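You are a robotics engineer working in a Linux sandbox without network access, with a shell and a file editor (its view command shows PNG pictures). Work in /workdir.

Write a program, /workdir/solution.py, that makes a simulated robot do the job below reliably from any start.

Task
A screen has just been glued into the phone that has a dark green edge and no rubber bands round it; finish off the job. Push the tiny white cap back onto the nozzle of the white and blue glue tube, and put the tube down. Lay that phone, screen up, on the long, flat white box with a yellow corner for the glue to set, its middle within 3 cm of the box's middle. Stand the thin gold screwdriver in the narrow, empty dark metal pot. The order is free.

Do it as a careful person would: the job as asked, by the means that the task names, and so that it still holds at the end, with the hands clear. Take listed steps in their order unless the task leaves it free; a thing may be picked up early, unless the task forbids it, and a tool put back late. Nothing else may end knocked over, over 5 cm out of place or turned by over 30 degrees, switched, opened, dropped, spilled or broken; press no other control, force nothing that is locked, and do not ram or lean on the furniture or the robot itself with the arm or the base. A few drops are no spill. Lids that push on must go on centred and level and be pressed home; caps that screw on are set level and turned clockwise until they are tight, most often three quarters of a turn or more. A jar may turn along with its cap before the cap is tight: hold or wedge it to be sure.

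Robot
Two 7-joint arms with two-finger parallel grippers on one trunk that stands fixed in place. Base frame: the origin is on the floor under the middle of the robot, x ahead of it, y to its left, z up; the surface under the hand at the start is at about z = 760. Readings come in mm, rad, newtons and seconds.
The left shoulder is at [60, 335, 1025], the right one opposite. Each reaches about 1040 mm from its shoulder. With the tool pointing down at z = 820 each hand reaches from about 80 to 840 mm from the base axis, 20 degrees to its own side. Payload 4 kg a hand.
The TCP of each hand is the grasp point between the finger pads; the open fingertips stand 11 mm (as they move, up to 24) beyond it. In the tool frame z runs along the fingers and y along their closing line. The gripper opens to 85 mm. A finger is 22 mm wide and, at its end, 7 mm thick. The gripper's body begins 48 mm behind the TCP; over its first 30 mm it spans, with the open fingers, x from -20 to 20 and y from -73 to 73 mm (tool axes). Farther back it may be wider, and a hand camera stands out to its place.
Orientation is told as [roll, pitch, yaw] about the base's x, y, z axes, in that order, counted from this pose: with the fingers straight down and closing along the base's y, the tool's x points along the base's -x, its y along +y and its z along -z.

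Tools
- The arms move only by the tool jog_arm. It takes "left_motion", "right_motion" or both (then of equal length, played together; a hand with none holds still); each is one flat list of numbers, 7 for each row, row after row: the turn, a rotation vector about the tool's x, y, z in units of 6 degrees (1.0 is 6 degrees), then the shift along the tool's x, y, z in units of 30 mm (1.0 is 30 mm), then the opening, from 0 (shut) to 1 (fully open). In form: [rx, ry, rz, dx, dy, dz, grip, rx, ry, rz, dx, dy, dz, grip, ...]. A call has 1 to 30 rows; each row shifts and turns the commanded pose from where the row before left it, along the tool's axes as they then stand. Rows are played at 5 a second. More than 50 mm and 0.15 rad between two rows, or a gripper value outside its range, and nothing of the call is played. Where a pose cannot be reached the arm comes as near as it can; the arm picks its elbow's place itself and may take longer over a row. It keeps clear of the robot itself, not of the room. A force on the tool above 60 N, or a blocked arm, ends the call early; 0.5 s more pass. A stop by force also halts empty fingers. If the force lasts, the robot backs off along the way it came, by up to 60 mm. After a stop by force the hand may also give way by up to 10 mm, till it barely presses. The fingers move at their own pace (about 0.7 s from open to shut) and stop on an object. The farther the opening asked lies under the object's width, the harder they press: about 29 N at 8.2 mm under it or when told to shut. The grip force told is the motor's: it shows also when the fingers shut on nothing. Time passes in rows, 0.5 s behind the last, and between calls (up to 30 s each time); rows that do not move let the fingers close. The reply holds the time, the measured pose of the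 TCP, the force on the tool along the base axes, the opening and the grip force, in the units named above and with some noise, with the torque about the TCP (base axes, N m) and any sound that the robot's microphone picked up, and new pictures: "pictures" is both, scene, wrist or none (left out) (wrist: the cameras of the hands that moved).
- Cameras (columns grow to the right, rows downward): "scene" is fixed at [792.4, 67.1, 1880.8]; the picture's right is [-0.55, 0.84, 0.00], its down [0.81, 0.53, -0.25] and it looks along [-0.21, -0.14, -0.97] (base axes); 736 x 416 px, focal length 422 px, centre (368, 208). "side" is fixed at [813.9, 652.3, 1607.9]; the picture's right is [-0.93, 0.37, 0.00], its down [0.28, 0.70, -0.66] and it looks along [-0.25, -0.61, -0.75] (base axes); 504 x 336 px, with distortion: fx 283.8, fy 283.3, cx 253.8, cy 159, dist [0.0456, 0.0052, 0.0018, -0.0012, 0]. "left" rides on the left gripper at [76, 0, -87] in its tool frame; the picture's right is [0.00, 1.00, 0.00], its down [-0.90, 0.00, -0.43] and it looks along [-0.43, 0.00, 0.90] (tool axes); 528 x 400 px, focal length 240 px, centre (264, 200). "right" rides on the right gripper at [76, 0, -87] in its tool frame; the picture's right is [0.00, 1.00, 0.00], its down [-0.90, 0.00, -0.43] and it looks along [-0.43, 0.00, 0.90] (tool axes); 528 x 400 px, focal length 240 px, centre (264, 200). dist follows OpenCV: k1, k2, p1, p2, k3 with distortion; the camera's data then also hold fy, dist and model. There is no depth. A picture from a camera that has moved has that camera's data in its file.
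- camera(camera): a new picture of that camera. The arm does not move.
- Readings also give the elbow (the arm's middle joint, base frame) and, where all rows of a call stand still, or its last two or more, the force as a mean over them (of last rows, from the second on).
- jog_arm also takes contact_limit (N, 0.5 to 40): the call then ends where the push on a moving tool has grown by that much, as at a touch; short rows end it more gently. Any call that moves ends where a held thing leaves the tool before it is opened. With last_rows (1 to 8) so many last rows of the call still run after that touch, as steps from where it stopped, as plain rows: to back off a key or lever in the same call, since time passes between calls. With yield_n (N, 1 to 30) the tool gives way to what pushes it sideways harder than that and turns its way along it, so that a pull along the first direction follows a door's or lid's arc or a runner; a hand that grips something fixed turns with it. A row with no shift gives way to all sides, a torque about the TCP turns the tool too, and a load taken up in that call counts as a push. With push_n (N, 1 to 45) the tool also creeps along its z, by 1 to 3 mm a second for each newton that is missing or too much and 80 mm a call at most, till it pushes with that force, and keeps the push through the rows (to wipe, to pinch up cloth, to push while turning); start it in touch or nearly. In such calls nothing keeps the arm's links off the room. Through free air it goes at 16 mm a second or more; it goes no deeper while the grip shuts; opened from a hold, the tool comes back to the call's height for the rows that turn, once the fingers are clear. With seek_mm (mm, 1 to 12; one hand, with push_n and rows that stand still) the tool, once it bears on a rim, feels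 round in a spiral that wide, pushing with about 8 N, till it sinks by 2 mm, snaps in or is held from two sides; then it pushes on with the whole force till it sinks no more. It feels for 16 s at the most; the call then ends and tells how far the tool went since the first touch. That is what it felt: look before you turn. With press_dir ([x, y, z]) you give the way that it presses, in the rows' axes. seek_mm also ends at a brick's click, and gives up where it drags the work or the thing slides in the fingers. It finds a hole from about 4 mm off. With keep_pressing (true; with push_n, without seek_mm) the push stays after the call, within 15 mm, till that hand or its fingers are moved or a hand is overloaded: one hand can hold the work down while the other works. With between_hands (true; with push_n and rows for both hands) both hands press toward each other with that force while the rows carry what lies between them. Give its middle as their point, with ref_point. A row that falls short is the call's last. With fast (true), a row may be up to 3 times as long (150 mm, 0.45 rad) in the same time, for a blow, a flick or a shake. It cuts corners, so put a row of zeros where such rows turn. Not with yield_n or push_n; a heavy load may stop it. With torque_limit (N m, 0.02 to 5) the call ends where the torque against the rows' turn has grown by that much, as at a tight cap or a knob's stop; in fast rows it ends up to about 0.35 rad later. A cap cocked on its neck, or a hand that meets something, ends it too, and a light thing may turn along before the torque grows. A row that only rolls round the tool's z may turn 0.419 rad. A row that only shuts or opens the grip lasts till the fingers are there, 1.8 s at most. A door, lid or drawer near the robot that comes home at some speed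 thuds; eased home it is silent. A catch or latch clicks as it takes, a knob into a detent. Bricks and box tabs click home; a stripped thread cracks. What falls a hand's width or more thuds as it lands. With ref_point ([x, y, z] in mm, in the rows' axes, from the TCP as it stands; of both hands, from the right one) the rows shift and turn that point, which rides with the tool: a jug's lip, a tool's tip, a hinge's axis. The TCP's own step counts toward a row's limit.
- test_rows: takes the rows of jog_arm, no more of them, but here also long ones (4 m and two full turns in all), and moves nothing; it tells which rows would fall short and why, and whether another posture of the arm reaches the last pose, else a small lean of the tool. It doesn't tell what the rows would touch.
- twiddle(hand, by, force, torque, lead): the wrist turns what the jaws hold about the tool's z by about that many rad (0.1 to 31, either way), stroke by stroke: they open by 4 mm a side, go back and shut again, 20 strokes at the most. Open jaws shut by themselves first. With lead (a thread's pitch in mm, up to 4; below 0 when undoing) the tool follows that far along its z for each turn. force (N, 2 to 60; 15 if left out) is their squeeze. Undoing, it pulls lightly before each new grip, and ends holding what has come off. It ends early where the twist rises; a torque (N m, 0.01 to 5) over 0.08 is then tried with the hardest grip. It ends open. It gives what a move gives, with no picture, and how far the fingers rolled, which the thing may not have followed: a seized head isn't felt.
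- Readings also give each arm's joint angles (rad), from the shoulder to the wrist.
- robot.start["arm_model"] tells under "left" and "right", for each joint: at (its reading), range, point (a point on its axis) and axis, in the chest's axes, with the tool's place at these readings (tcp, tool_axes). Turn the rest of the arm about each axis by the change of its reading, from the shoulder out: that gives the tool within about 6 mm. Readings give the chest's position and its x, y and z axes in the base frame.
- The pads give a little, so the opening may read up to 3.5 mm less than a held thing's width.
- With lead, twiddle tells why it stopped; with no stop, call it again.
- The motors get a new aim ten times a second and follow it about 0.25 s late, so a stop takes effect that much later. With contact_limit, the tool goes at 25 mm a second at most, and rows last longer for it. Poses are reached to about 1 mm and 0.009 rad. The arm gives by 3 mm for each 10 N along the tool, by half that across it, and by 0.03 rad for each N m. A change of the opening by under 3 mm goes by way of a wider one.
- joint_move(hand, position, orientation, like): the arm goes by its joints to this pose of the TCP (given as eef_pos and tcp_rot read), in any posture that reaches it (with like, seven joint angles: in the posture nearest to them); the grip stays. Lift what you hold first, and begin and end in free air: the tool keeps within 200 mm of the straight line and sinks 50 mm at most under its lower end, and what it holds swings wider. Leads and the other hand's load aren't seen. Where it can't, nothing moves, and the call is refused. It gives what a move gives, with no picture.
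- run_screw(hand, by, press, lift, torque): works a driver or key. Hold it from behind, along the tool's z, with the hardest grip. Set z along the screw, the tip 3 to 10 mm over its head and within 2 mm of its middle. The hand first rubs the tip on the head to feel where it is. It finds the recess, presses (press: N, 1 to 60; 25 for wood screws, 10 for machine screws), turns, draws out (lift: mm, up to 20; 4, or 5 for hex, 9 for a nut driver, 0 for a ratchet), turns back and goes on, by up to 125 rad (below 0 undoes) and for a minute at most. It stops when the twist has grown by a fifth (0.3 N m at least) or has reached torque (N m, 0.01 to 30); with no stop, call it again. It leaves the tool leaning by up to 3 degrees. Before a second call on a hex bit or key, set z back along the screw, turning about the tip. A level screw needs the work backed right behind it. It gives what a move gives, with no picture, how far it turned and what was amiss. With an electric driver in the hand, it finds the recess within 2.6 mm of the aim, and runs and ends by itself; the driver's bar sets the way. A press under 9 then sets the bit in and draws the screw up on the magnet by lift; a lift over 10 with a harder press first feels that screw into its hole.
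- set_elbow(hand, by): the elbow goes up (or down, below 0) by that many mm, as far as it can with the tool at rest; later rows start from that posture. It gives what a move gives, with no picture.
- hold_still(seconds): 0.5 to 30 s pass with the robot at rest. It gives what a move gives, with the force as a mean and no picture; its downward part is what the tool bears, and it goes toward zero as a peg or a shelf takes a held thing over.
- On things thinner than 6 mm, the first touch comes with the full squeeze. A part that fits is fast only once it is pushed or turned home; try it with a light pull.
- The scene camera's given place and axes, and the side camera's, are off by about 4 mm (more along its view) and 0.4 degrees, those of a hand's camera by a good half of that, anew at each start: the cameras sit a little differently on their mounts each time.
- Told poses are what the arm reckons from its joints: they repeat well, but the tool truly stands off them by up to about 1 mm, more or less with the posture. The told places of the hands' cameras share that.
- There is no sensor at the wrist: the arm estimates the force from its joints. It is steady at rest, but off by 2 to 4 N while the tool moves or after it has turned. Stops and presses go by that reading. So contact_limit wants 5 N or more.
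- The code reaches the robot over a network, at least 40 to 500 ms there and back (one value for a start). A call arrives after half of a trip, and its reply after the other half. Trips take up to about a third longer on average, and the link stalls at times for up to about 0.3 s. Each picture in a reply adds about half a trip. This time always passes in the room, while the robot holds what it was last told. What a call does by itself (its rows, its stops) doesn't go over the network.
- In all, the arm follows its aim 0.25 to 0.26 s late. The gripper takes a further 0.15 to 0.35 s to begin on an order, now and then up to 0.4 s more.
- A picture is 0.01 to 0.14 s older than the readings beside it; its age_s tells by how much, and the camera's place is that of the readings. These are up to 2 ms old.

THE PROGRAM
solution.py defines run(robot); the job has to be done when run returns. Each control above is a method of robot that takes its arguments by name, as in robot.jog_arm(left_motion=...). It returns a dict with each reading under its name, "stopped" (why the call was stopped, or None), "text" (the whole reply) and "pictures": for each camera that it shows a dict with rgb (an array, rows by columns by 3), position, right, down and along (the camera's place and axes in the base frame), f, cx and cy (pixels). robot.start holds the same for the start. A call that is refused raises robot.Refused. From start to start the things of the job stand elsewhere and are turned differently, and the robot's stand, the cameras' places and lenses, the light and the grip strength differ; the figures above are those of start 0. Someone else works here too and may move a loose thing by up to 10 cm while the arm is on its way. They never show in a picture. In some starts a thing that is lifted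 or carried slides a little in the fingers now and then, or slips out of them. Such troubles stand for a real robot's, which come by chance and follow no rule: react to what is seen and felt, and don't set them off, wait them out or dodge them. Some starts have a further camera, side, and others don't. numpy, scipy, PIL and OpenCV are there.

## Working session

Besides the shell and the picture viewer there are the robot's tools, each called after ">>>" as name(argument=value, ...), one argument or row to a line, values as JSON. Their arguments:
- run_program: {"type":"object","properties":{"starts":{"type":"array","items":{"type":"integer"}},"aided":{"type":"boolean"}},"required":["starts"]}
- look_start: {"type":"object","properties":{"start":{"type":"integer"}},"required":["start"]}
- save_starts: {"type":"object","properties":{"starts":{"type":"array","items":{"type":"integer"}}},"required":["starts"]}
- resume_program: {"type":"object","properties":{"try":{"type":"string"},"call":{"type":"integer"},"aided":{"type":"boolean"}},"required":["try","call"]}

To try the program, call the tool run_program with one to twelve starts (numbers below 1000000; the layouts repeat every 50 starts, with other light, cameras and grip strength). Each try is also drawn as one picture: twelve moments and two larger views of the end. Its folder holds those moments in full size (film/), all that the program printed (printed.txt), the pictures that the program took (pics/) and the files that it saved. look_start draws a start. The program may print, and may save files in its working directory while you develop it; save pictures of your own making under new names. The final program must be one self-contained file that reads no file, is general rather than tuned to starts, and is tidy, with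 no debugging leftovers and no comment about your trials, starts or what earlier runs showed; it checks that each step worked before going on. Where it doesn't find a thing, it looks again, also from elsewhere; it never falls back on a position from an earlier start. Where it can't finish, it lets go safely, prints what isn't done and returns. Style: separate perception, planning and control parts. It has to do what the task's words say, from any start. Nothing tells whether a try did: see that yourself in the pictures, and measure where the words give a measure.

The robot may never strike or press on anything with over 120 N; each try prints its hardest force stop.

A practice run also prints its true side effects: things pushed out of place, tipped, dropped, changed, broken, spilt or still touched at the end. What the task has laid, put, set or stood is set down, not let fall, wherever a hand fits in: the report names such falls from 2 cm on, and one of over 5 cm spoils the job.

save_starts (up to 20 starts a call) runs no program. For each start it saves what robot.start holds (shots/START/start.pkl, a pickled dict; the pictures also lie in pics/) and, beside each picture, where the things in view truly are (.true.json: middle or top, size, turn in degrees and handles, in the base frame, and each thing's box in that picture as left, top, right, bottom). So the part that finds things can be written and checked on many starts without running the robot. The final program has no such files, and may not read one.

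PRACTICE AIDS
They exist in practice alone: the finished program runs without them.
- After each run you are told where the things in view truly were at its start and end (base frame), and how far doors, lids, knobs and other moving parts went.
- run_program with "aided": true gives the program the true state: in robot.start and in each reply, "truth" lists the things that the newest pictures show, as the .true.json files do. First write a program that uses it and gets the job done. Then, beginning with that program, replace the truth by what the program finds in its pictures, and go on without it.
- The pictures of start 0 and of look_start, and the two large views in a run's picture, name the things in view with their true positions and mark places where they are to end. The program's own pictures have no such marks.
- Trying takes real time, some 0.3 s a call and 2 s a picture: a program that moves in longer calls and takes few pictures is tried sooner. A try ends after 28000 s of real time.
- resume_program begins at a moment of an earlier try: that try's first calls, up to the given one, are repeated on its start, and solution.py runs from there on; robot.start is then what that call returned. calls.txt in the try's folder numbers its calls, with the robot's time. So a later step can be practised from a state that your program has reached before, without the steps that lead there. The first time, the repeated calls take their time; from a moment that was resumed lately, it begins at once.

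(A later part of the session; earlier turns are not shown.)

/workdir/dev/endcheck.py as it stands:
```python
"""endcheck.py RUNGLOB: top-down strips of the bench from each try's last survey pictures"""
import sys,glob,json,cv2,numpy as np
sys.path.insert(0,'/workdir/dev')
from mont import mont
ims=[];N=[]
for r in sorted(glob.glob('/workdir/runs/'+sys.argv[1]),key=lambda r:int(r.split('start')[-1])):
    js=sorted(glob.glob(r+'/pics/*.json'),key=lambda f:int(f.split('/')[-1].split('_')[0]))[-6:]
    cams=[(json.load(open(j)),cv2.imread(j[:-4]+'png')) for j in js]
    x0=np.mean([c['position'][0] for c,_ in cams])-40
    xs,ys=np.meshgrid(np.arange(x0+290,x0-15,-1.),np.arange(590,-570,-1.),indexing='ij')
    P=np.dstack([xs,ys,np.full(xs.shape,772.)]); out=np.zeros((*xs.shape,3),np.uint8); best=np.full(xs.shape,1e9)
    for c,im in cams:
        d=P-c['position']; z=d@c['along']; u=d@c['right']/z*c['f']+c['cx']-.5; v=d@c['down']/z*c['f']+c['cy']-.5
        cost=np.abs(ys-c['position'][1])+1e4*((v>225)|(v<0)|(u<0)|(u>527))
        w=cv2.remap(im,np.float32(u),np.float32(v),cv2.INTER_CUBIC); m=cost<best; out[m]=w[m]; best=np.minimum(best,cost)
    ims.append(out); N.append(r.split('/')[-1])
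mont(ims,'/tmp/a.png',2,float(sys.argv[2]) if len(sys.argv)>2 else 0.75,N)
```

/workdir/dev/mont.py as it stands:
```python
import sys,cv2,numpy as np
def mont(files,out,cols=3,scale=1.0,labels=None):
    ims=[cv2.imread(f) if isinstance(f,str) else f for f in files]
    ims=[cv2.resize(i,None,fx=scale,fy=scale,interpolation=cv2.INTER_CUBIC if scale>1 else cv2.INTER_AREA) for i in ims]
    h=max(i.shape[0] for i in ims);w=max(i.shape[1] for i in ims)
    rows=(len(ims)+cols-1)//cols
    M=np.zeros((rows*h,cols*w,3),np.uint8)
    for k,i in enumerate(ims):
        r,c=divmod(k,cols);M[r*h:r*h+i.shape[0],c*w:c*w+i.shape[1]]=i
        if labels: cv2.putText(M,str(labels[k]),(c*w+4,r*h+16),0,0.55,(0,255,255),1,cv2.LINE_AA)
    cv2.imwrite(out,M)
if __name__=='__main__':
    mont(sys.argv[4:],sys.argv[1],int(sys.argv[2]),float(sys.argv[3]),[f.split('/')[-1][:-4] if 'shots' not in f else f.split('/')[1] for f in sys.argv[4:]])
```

>>> run_program(
  starts=[94,95,96,97,98,99,129,131,132,133,134,135],
)

```text
start 94: the program ran to its end; ended at 268 s after 124 calls; force stops 0; side effects: none; picture: runs/050_start94/film.png
truly, at the start (base frame, mm): glue tube middle [700.0, -61.0, 768.0], turned -90.0 degrees; green phone middle [690.0, 100.0, 764.0], turned -90.0 degrees; screen box middle [644.0, 410.0, 769.0], turned -8.0 degrees; pentalobe screwdriver middle [829.0, 87.0, 764.0], turned 73.0 degrees; steel pot middle [611.0, -357.0, 795.0], turned 81.0 degrees; glue cap middle [680.0, -150.0, 769.0], turned -90.0 degrees; watch display middle [670.0, -280.0, 764.0], turned -90.0 degrees
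truly, at the end (base frame, mm): glue tube middle [700.0, -61.0, 768.0], turned -92.0 degrees; green phone middle [644.0, 409.0, 782.0], turned 172.0 degrees; screen box middle [644.0, 410.0, 769.0], turned -8.0 degrees; pentalobe screwdriver middle [610.0, -355.0, 814.0], turned 132.0 degrees; steel pot middle [611.0, -357.0, 795.0], turned 81.0 degrees; board brush middle [700.0, -499.0, 766.0], turned 0.0 degrees; watch display middle [670.0, -280.0, 764.0], turned -90.0 degrees; connector board middle [753.0, -609.0, 766.0], turned -6.0 degrees; camera parts box middle [750.0, -625.0, 772.0], turned -10.0 degrees; camera module middle [747.0, -641.0, 767.0], turned -14.0 degrees
truly, parts that move: solder sucker plunger slides from 0 (shut) to 24 (open) mm: -0 at the start, -0 to -0 on the way, -0 at the end; parts box lid turns from 0 (shut) to 110 (open) degrees: -0 at the start, -0 to -0 on the way, -0 at the end
The job is done.

start 95: the program ran to its end; ended at 356 s after 170 calls; force stops 0; side effects: none; picture: runs/050_start95/film.png
truly, at the start (base frame, mm): glue tube middle [700.0, -111.0, 768.0], turned -90.0 degrees; green phone middle [786.0, 81.0, 764.0], turned -90.0 degrees; screen box middle [727.0, 289.0, 769.0], turned -173.0 degrees; pentalobe screwdriver middle [697.0, 152.0, 764.0], turned 88.0 degrees; steel pot middle [793.0, -285.0, 795.0], turned -12.0 degrees; glue cap middle [680.0, -200.0, 769.0], turned -90.0 degrees; watch display middle [670.0, -330.0, 764.0], turned -90.0 degrees
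truly, at the end (base frame, mm): glue tube middle [700.0, -111.0, 768.0], turned -92.0 degrees; green phone middle [728.0, 288.0, 782.0], turned 7.0 degrees; screen box middle [727.0, 289.0, 769.0], turned -173.0 degrees; pentalobe screwdriver middle [788.0, -281.0, 814.0], turned 128.0 degrees; steel pot middle [793.0, -285.0, 795.0], turned -12.0 degrees; watch display middle [670.0, -330.0, 764.0], turned -90.0 degrees; board brush middle [700.0, -549.0, 766.0], turned 0.0 degrees
truly, parts that move: solder sucker plunger slides from 0 (shut) to 24 (open) mm: -0 at the start, -0 to -0 on the way, -0 at the end; booster volt dial turns from 0 (shut) to 270 (open) degrees: 0 at the start, 0 to 0 on the way, 0 at the end
Trying again: the phone is not where it was.
Trying again: the phone is not in the fingers.
The job is done.

start 96: the program ran to its end; ended at 253 s after 123 calls; force stops 0; side effects: none; picture: runs/050_start96/film.png
truly, at the start (base frame, mm): glue tube middle [749.0, -111.0, 768.0], turned -90.0 degrees; green phone middle [694.0, 79.0, 764.0], turned -90.0 degrees; screen box middle [769.0, 440.0, 769.0], turned -149.0 degrees; pentalobe screwdriver middle [810.0, 62.0, 764.0], turned 13.0 degrees; steel pot middle [864.0, -148.0, 795.0], turned -153.0 degrees
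truly, at the end (base frame, mm): glue tube middle [749.0, -111.0, 768.0], turned -92.0 degrees; green phone middle [768.0, 438.0, 782.0], turned 31.0 degrees; screen box middle [769.0, 440.0, 769.0], turned -149.0 degrees; pentalobe screwdriver middle [868.0, -151.0, 813.0], turned -45.0 degrees; steel pot middle [864.0, -148.0, 795.0], turned -153.0 degrees; watch display middle [720.0, -330.0, 764.0], turned -90.0 degrees; board brush middle [750.0, -550.0, 766.0], turned 0.0 degrees
truly, parts that move: solder sucker plunger slides from 0 (shut) to 24 (open) mm: -0 at the start, -0 to -0 on the way, -0 at the end; booster volt dial turns from 0 (shut) to 270 (open) degrees: 0 at the start, 0 to 0 on the way, 0 at the end
The job is done.

start 97: the program ran to its end; ended at 293 s after 141 calls; force stops 0; side effects: none; picture: runs/050_start97/film.png
truly, at the start (base frame, mm): glue tube middle [749.0, -111.0, 768.0], turned -90.0 degrees; green phone middle [793.0, 119.0, 764.0], turned -90.0 degrees; screen box middle [827.0, 315.0, 769.0], turned 31.0 degrees; pentalobe screwdriver middle [820.0, -13.0, 764.0], turned -4.0 degrees; steel pot middle [664.0, -220.0, 795.0], turned -37.0 degrees; watch display middle [720.0, -330.0, 764.0], turned -90.0 degrees; glue cap middle [730.0, -200.0, 769.0], turned -90.0 degrees
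truly, at the end (base frame, mm): glue tube middle [749.0, -111.0, 768.0], turned -92.0 degrees; green phone middle [827.0, 314.0, 782.0], turned 31.0 degrees; screen box middle [827.0, 315.0, 769.0], turned 31.0 degrees; pentalobe screwdriver middle [667.0, -224.0, 813.0], turned -39.0 degrees; steel pot middle [664.0, -220.0, 795.0], turned -37.0 degrees; watch display middle [720.0, -330.0, 764.0], turned -90.0 degrees; board brush middle [750.0, -550.0, 766.0], turned 0.0 degrees
truly, parts that move: solder sucker plunger slides from 0 (shut) to 24 (open) mm: -0 at the start, -0 to -0 on the way, -0 at the end; booster volt dial turns from 0 (shut) to 270 (open) degrees: 0 at the start, 0 to 0 on the way, 0 at the end
The job is done.

start 98: the program ran to its end; ended at 320 s after 149 calls; force stops 0; side effects: none; picture: runs/050_start98/film.png
truly, at the start (base frame, mm): glue tube middle [699.0, -111.0, 768.0], turned -90.0 degrees; green phone middle [816.0, 75.0, 764.0], turned -90.0 degrees; screen box middle [661.0, 323.0, 769.0], turned -31.0 degrees; pentalobe screwdriver middle [577.0, -92.0, 764.0], turned -95.0 degrees; steel pot middle [691.0, -272.0, 795.0], turned -136.0 degrees; watch display middle [670.0, -330.0, 764.0], turned -90.0 degrees; glue cap middle [680.0, -200.0, 769.0], turned -90.0 degrees
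truly, at the end (base frame, mm): glue tube middle [699.0, -112.0, 768.0], turned -93.0 degrees; green phone middle [664.0, 322.0, 782.0], turned -31.0 degrees; screen box middle [661.0, 323.0, 769.0], turned -31.0 degrees; pentalobe screwdriver middle [690.0, -273.0, 814.0], turned -73.0 degrees; steel pot middle [691.0, -272.0, 795.0], turned -136.0 degrees; watch display middle [670.0, -330.0, 764.0], turned -90.0 degrees; board brush middle [700.0, -550.0, 766.0], turned 0.0 degrees; glue cap middle [640.0, -110.0, 774.0], turned 110.0 degrees
truly, parts that move: solder sucker plunger slides from 0 (shut) to 24 (open) mm: -0 at the start, -0 to -0 on the way, -0 at the end; booster volt dial turns from 0 (shut) to 270 (open) degrees: 0 at the start, 0 to 0 on the way, 0 at the end
Trying again: the phone is not where it was.
The job is done.

start 99: the program ran to its end; ended at 242 s after 109 calls; force stops 0; side effects: none; picture: runs/050_start99/film.png
truly, at the start (base frame, mm): glue tube middle [649.0, -111.0, 768.0], turned -90.0 degrees; green phone middle [750.0, 42.0, 764.0], turned -90.0 degrees; screen box middle [592.0, 199.0, 769.0], turned 85.0 degrees; pentalobe screwdriver middle [548.0, -286.0, 764.0], turned -52.0 degrees; steel pot middle [754.0, -204.0, 795.0], turned -84.0 degrees; glue cap middle [630.0, -200.0, 769.0], turned -90.0 degrees; watch display middle [620.0, -330.0, 764.0], turned -90.0 degrees
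truly, at the end (base frame, mm): glue tube middle [648.0, -113.0, 768.0], turned -91.0 degrees; green phone middle [593.0, 200.0, 782.0], turned -96.0 degrees; screen box middle [592.0, 199.0, 769.0], turned 85.0 degrees; pentalobe screwdriver middle [752.0, -201.0, 812.0], turned 125.0 degrees; steel pot middle [754.0, -204.0, 795.0], turned -84.0 degrees; watch display middle [620.0, -330.0, 764.0], turned -90.0 degrees; board brush middle [650.0, -550.0, 766.0], turned 0.0 degrees; glue cap middle [589.0, -112.0, 774.0], turned -94.0 degrees; connector board middle [703.0, -660.0, 766.0], turned -6.0 degrees; camera parts box middle [700.0, -675.0, 772.0], turned -10.0 degrees; camera module middle [697.0, -691.0, 767.0], turned -14.0 degrees; booster volt dial middle [565.0, 789.0, 778.0], turned to 0.0 degrees (shut 0.0, open 270.0)
truly, parts that move: solder sucker plunger slides from 0 (shut) to 24 (open) mm: -0 at the start, -0 to -0 on the way, -0 at the end; booster volt dial turns from 0 (shut) to 270 (open) degrees: 0 at the start, 0 to 0 on the way, 0 at the end
The job is done.

start 129: the program ran to its end; ended at 298 s after 135 calls; force stops 0; side effects: none; picture: runs/050_start129/film.png
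truly, at the start (base frame, mm): glue tube middle [650.0, -61.0, 768.0], turned -90.0 degrees; green phone middle [759.0, 130.0, 764.0], turned -90.0 degrees; screen box middle [779.0, 382.0, 769.0], turned -23.0 degrees; pentalobe screwdriver middle [619.0, 226.0, 764.0], turned 84.0 degrees; steel pot middle [707.0, -418.0, 795.0], turned -11.0 degrees; glue cap middle [630.0, -150.0, 769.0], turned -90.0 degrees; watch display middle [620.0, -280.0, 764.0], turned -90.0 degrees
truly, at the end (base frame, mm): glue tube middle [653.0, -61.0, 768.0], turned -92.0 degrees; green phone middle [778.0, 382.0, 782.0], turned -23.0 degrees; screen box middle [779.0, 382.0, 769.0], turned -23.0 degrees; pentalobe screwdriver middle [709.0, -413.0, 814.0], turned 79.0 degrees; steel pot middle [707.0, -418.0, 795.0], turned -11.0 degrees; board brush middle [650.0, -499.0, 766.0], turned 0.0 degrees; watch display middle [620.0, -280.0, 764.0], turned -90.0 degrees; connector board middle [703.0, -609.0, 766.0], turned -6.0 degrees; camera parts box middle [700.0, -625.0, 772.0], turned -10.0 degrees; camera module middle [697.0, -641.0, 767.0], turned -14.0 degrees
truly, parts that move: solder sucker plunger slides from 0 (shut) to 24 (open) mm: -0 at the start, -0 to -0 on the way, -0 at the end; pull-out tray slides from 0 (shut) to 800 (open) mm: 0 at the start, 0 to 0 on the way, 0 at the end
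Trying again: the phone is not where it was.
The job is done.

start 131: the program ran to its end; ended at 302 s after 140 calls; force stops 0; side effects: none; picture: runs/050_start131/film.png
truly, at the start (base frame, mm): glue tube middle [699.0, -111.0, 768.0], turned -90.0 degrees; green phone middle [829.0, 99.0, 764.0], turned -90.0 degrees; screen box middle [712.0, 315.0, 769.0], turned -160.0 degrees; pentalobe screwdriver middle [600.0, -203.0, 764.0], turned 36.0 degrees; steel pot middle [670.0, -272.0, 795.0], turned 92.0 degrees; glue cap middle [680.0, -200.0, 769.0], turned -90.0 degrees; watch display middle [670.0, -330.0, 764.0], turned -90.0 degrees
truly, at the end (base frame, mm): glue tube middle [701.0, -111.0, 768.0], turned -92.0 degrees; green phone middle [712.0, 315.0, 782.0], turned 20.0 degrees; screen box middle [712.0, 315.0, 769.0], turned -160.0 degrees; pentalobe screwdriver middle [673.0, -277.0, 813.0], turned -63.0 degrees; steel pot middle [670.0, -272.0, 795.0], turned 92.0 degrees; watch display middle [670.0, -330.0, 764.0], turned -90.0 degrees; board brush middle [700.0, -550.0, 766.0], turned 0.0 degrees
truly, parts that move: solder sucker plunger slides from 0 (shut) to 24 (open) mm: -0 at the start, -0 to -0 on the way, -0 at the end; booster volt dial turns from 0 (shut) to 270 (open) degrees: 0 at the start, 0 to 0 on the way, 0 at the end
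The job is done.

start 132: the program ran to its end; ended at 219 s after 98 calls; force stops 0; side effects: none; picture: runs/050_start132/film.png
truly, at the start (base frame, mm): glue tube middle [700.0, -61.0, 768.0], turned -90.0 degrees; green phone middle [671.0, 134.0, 764.0], turned -90.0 degrees; screen box middle [771.0, 496.0, 769.0], turned -109.0 degrees; pentalobe screwdriver middle [806.0, 83.0, 764.0], turned 143.0 degrees; steel pot middle [731.0, -190.0, 795.0], turned -153.0 degrees; glue cap middle [680.0, -150.0, 769.0], turned -90.0 degrees; watch display middle [670.0, -280.0, 764.0], turned -90.0 degrees
truly, at the end (base frame, mm): glue tube middle [699.0, -62.0, 768.0], turned -92.0 degrees; green phone middle [774.0, 492.0, 782.0], turned -110.0 degrees; screen box middle [771.0, 496.0, 769.0], turned -109.0 degrees; pentalobe screwdriver middle [731.0, -189.0, 814.0], turned -41.0 degrees; steel pot middle [731.0, -190.0, 795.0], turned -153.0 degrees; board brush middle [700.0, -500.0, 766.0], turned 0.0 degrees; watch display middle [670.0, -280.0, 764.0], turned -90.0 degrees; camera parts box middle [750.0, -625.0, 772.0], turned -10.0 degrees; camera module middle [747.0, -641.0, 767.0], turned -14.0 degrees
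truly, parts that move: solder sucker plunger slides from 0 (shut) to 24 (open) mm: -0 at the start, -0 to -0 on the way, -0 at the end
The job is done.

start 133: the program ran to its end; ended at 327 s after 146 calls; force stops 0; side effects: none; picture: runs/050_start133/film.png
truly, at the start (base frame, mm): glue tube middle [700.0, -61.0, 768.0], turned -90.0 degrees; green phone middle [794.0, 128.0, 764.0], turned -90.0 degrees; screen box middle [642.0, 366.0, 769.0], turned 44.0 degrees; pentalobe screwdriver middle [807.0, 6.0, 764.0], turned 1.0 degrees; steel pot middle [591.0, -232.0, 795.0], turned 140.0 degrees; glue cap middle [680.0, -150.0, 769.0], turned -90.0 degrees
truly, at the end (base frame, mm): glue tube middle [703.0, -61.0, 768.0], turned -91.0 degrees; green phone middle [643.0, 367.0, 782.0], turned 45.0 degrees; screen box middle [642.0, 366.0, 769.0], turned 44.0 degrees; pentalobe screwdriver middle [594.0, -236.0, 813.0], turned -38.0 degrees; steel pot middle [591.0, -232.0, 795.0], turned 140.0 degrees; board brush middle [700.0, -500.0, 766.0], turned 0.0 degrees; watch display middle [670.0, -280.0, 764.0], turned -90.0 degrees; connector board middle [753.0, -610.0, 766.0], turned -6.0 degrees; camera parts box middle [750.0, -625.0, 772.0], turned -10.0 degrees; camera module middle [747.0, -641.0, 767.0], turned -14.0 degrees
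truly, parts that move: solder sucker plunger slides from 0 (shut) to 24 (open) mm: -0 at the start, -0 to -0 on the way, -0 at the end
The job is done.

start 134: the program ran to its end; ended at 467 s after 196 calls; force stops 0; side effects: none; picture: runs/050_start134/film.png
truly, at the start (base frame, mm): glue tube middle [749.0, -111.0, 768.0], turned -90.0 degrees; green phone middle [697.0, 79.0, 764.0], turned -90.0 degrees; screen box middle [755.0, 274.0, 769.0], turned -36.0 degrees; pentalobe screwdriver middle [838.0, -195.0, 764.0], turned -25.0 degrees; steel pot middle [879.0, -429.0, 795.0], turned 172.0 degrees
truly, at the end (base frame, mm): glue tube middle [751.0, -110.0, 768.0], turned -92.0 degrees; green phone middle [754.0, 276.0, 782.0], turned -36.0 degrees; screen box middle [755.0, 274.0, 769.0], turned -36.0 degrees; pentalobe screwdriver middle [878.0, -425.0, 812.0], turned 128.0 degrees; steel pot middle [879.0, -429.0, 795.0], turned 172.0 degrees; watch display middle [720.0, -330.0, 764.0], turned -90.0 degrees; board brush middle [750.0, -550.0, 766.0], turned 0.0 degrees
truly, parts that move: solder sucker plunger slides from 0 (shut) to 24 (open) mm: -0 at the start, -0 to -0 on the way, -0 at the end; booster volt dial turns from 0 (shut) to 270 (open) degrees: 0 at the start, 0 to 0 on the way, 0 at the end
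Trying again: the phone is not in the fingers.
Trying again: the phone is not in the fingers.
Trying again: the phone is not in the fingers.
The job is done.

start 135: the program ran to its end; ended at 283 s after 131 calls; force stops 0; side effects: none; picture: runs/050_start135/film.png
truly, at the start (base frame, mm): glue tube middle [650.0, -61.0, 768.0], turned -90.0 degrees; green phone middle [725.0, 110.0, 764.0], turned -90.0 degrees; screen box middle [593.0, 500.0, 769.0], turned 167.0 degrees; pentalobe screwdriver middle [698.0, -148.0, 764.0], turned -100.0 degrees; steel pot middle [778.0, -77.0, 795.0], turned -35.0 degrees; glue cap middle [630.0, -150.0, 769.0], turned -90.0 degrees; watch display middle [620.0, -280.0, 764.0], turned -90.0 degrees
truly, at the end (base frame, mm): glue tube middle [650.0, -59.0, 768.0], turned -91.0 degrees; green phone middle [594.0, 501.0, 782.0], turned 167.0 degrees; screen box middle [593.0, 500.0, 769.0], turned 167.0 degrees; pentalobe screwdriver middle [783.0, -73.0, 814.0], turned 32.0 degrees; steel pot middle [778.0, -77.0, 795.0], turned -35.0 degrees; board brush middle [650.0, -500.0, 766.0], turned 0.0 degrees; watch display middle [620.0, -280.0, 764.0], turned -90.0 degrees; connector board middle [703.0, -610.0, 766.0], turned -6.0 degrees; camera parts box middle [700.0, -625.0, 772.0], turned -10.0 degrees; camera module middle [697.0, -641.0, 767.0], turned -14.0 degrees
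truly, parts that move: solder sucker plunger slides from 0 (shut) to 24 (open) mm: -0 at the start, -0 to -0 on the way, -0 at the end; parts box lid turns from 0 (shut) to 110 (open) degrees: -0 at the start, -0 to -0 on the way, -0 at the end
Trying again: the tube is not in the fingers.
The job is done.
```

```bash
cd /workdir; cat /tmp/fz7.txt; cmp solution.py runs/050_start94/solution.py && echo "solution.py is the tested file"; python3 dev/endcheck.py '050*'; grep -h "#" solution.py | grep -v "=====" | grep -in "start \|run \|trial\|earlier\|debug" ; grep -n "open(\|pickle\|truth\|imwrite\|NOTE" solution.py; wc -l solution.py
```

```text
7 FAIL Not done: the cap is not on the tube.[] 102s t c t d push-p push-p p p ['the cap is not in the fingers.x1', 'the cap is out of reach.x11', 'the phone is not where it was.x1', 'the phone is not in the fingers.x1'] ['slip cap d104 y-288 yaw-8', 'moved d180 x799 y143', 'slip phone d158 y132 yaw-88'] (np.int64(619), {'tube': (750, -111, -180), 'cap': (723, -288, -8), 'phone': (690, 413, 107), 'box': (690, 413, 107), 'driver': (679, -233, 132), 'pot': (679, -233, -164)})
solution.py is the tested file
1991 solution.py
```

View /tmp/a.png

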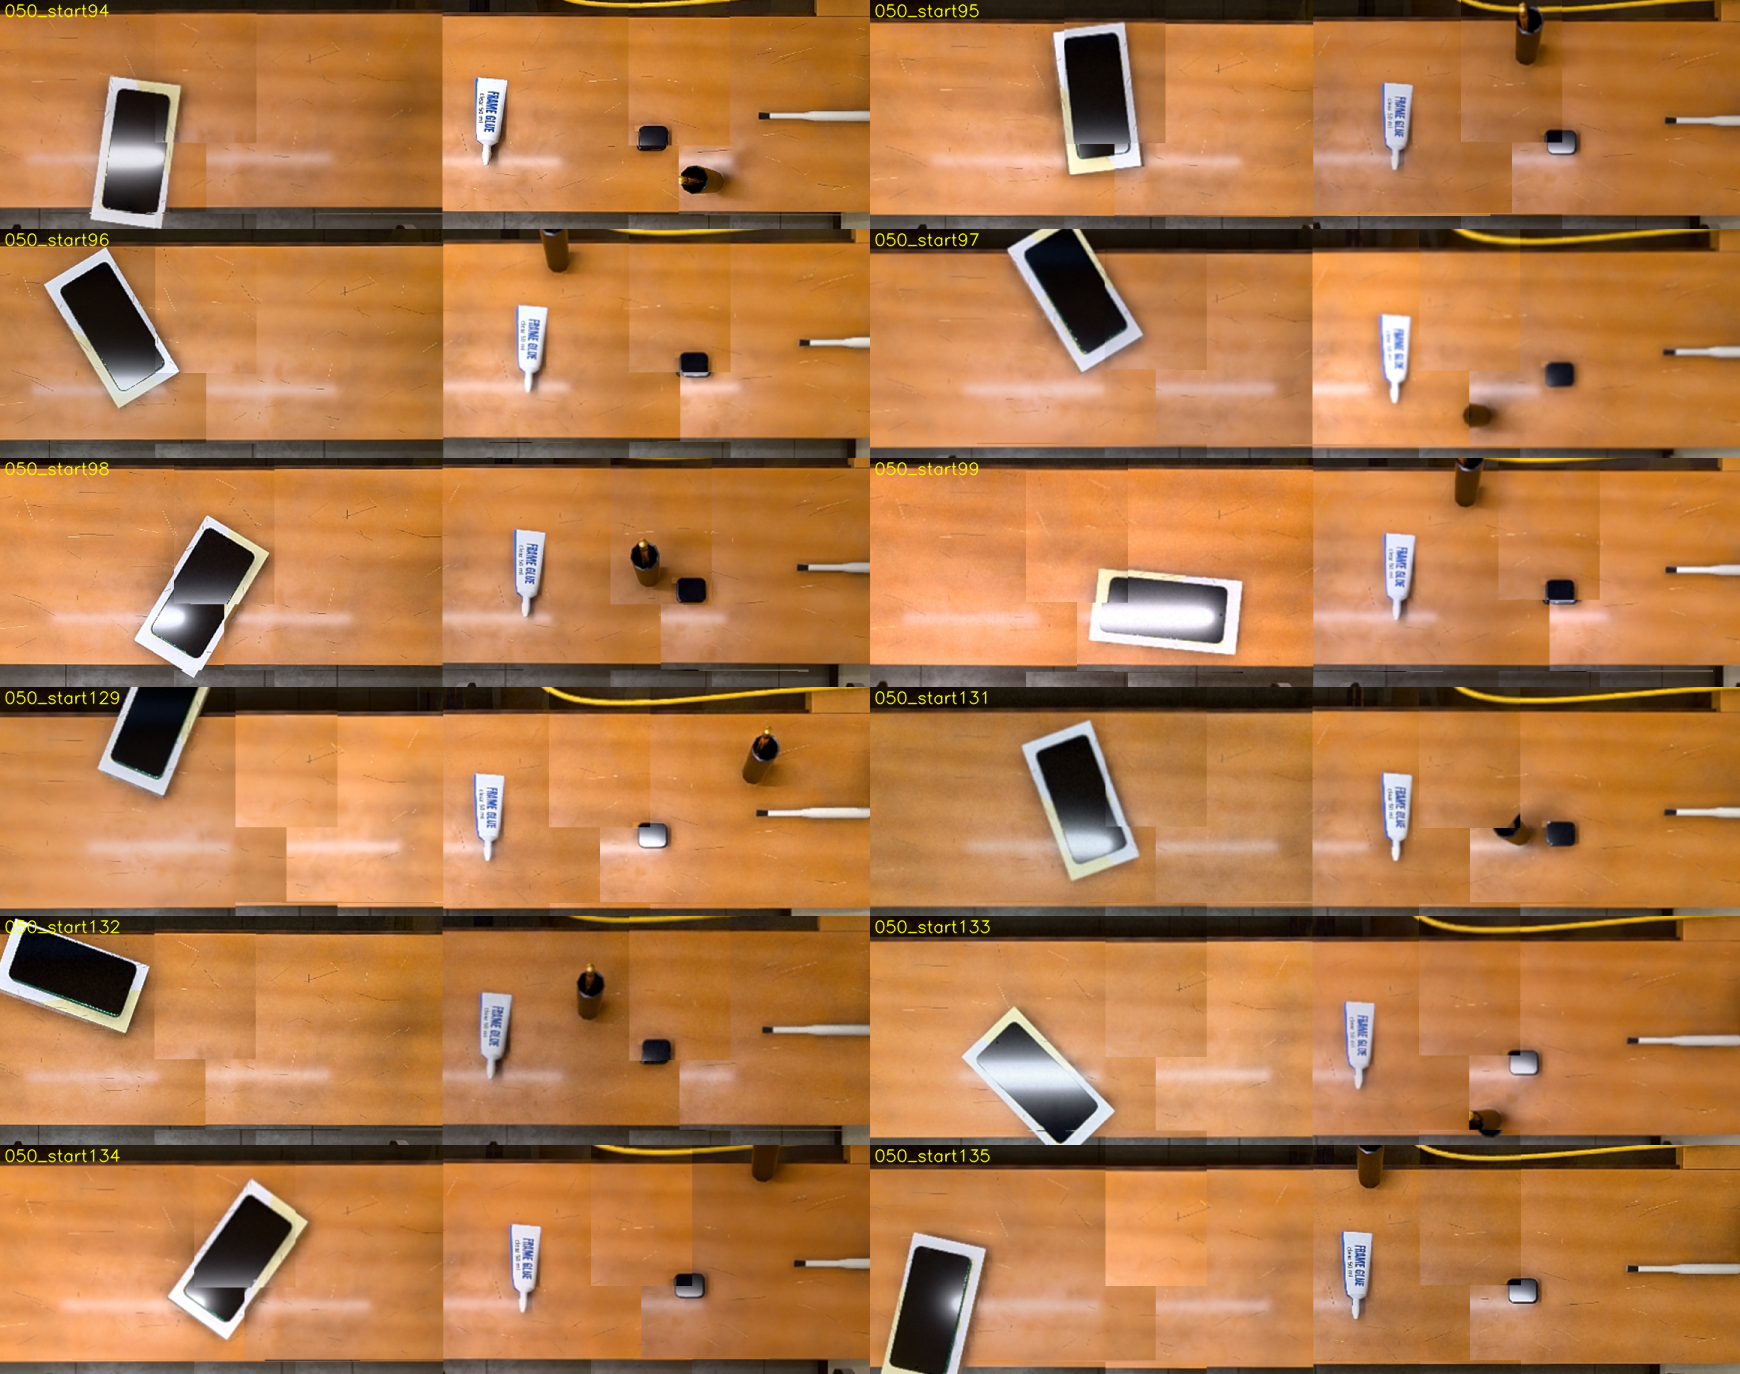

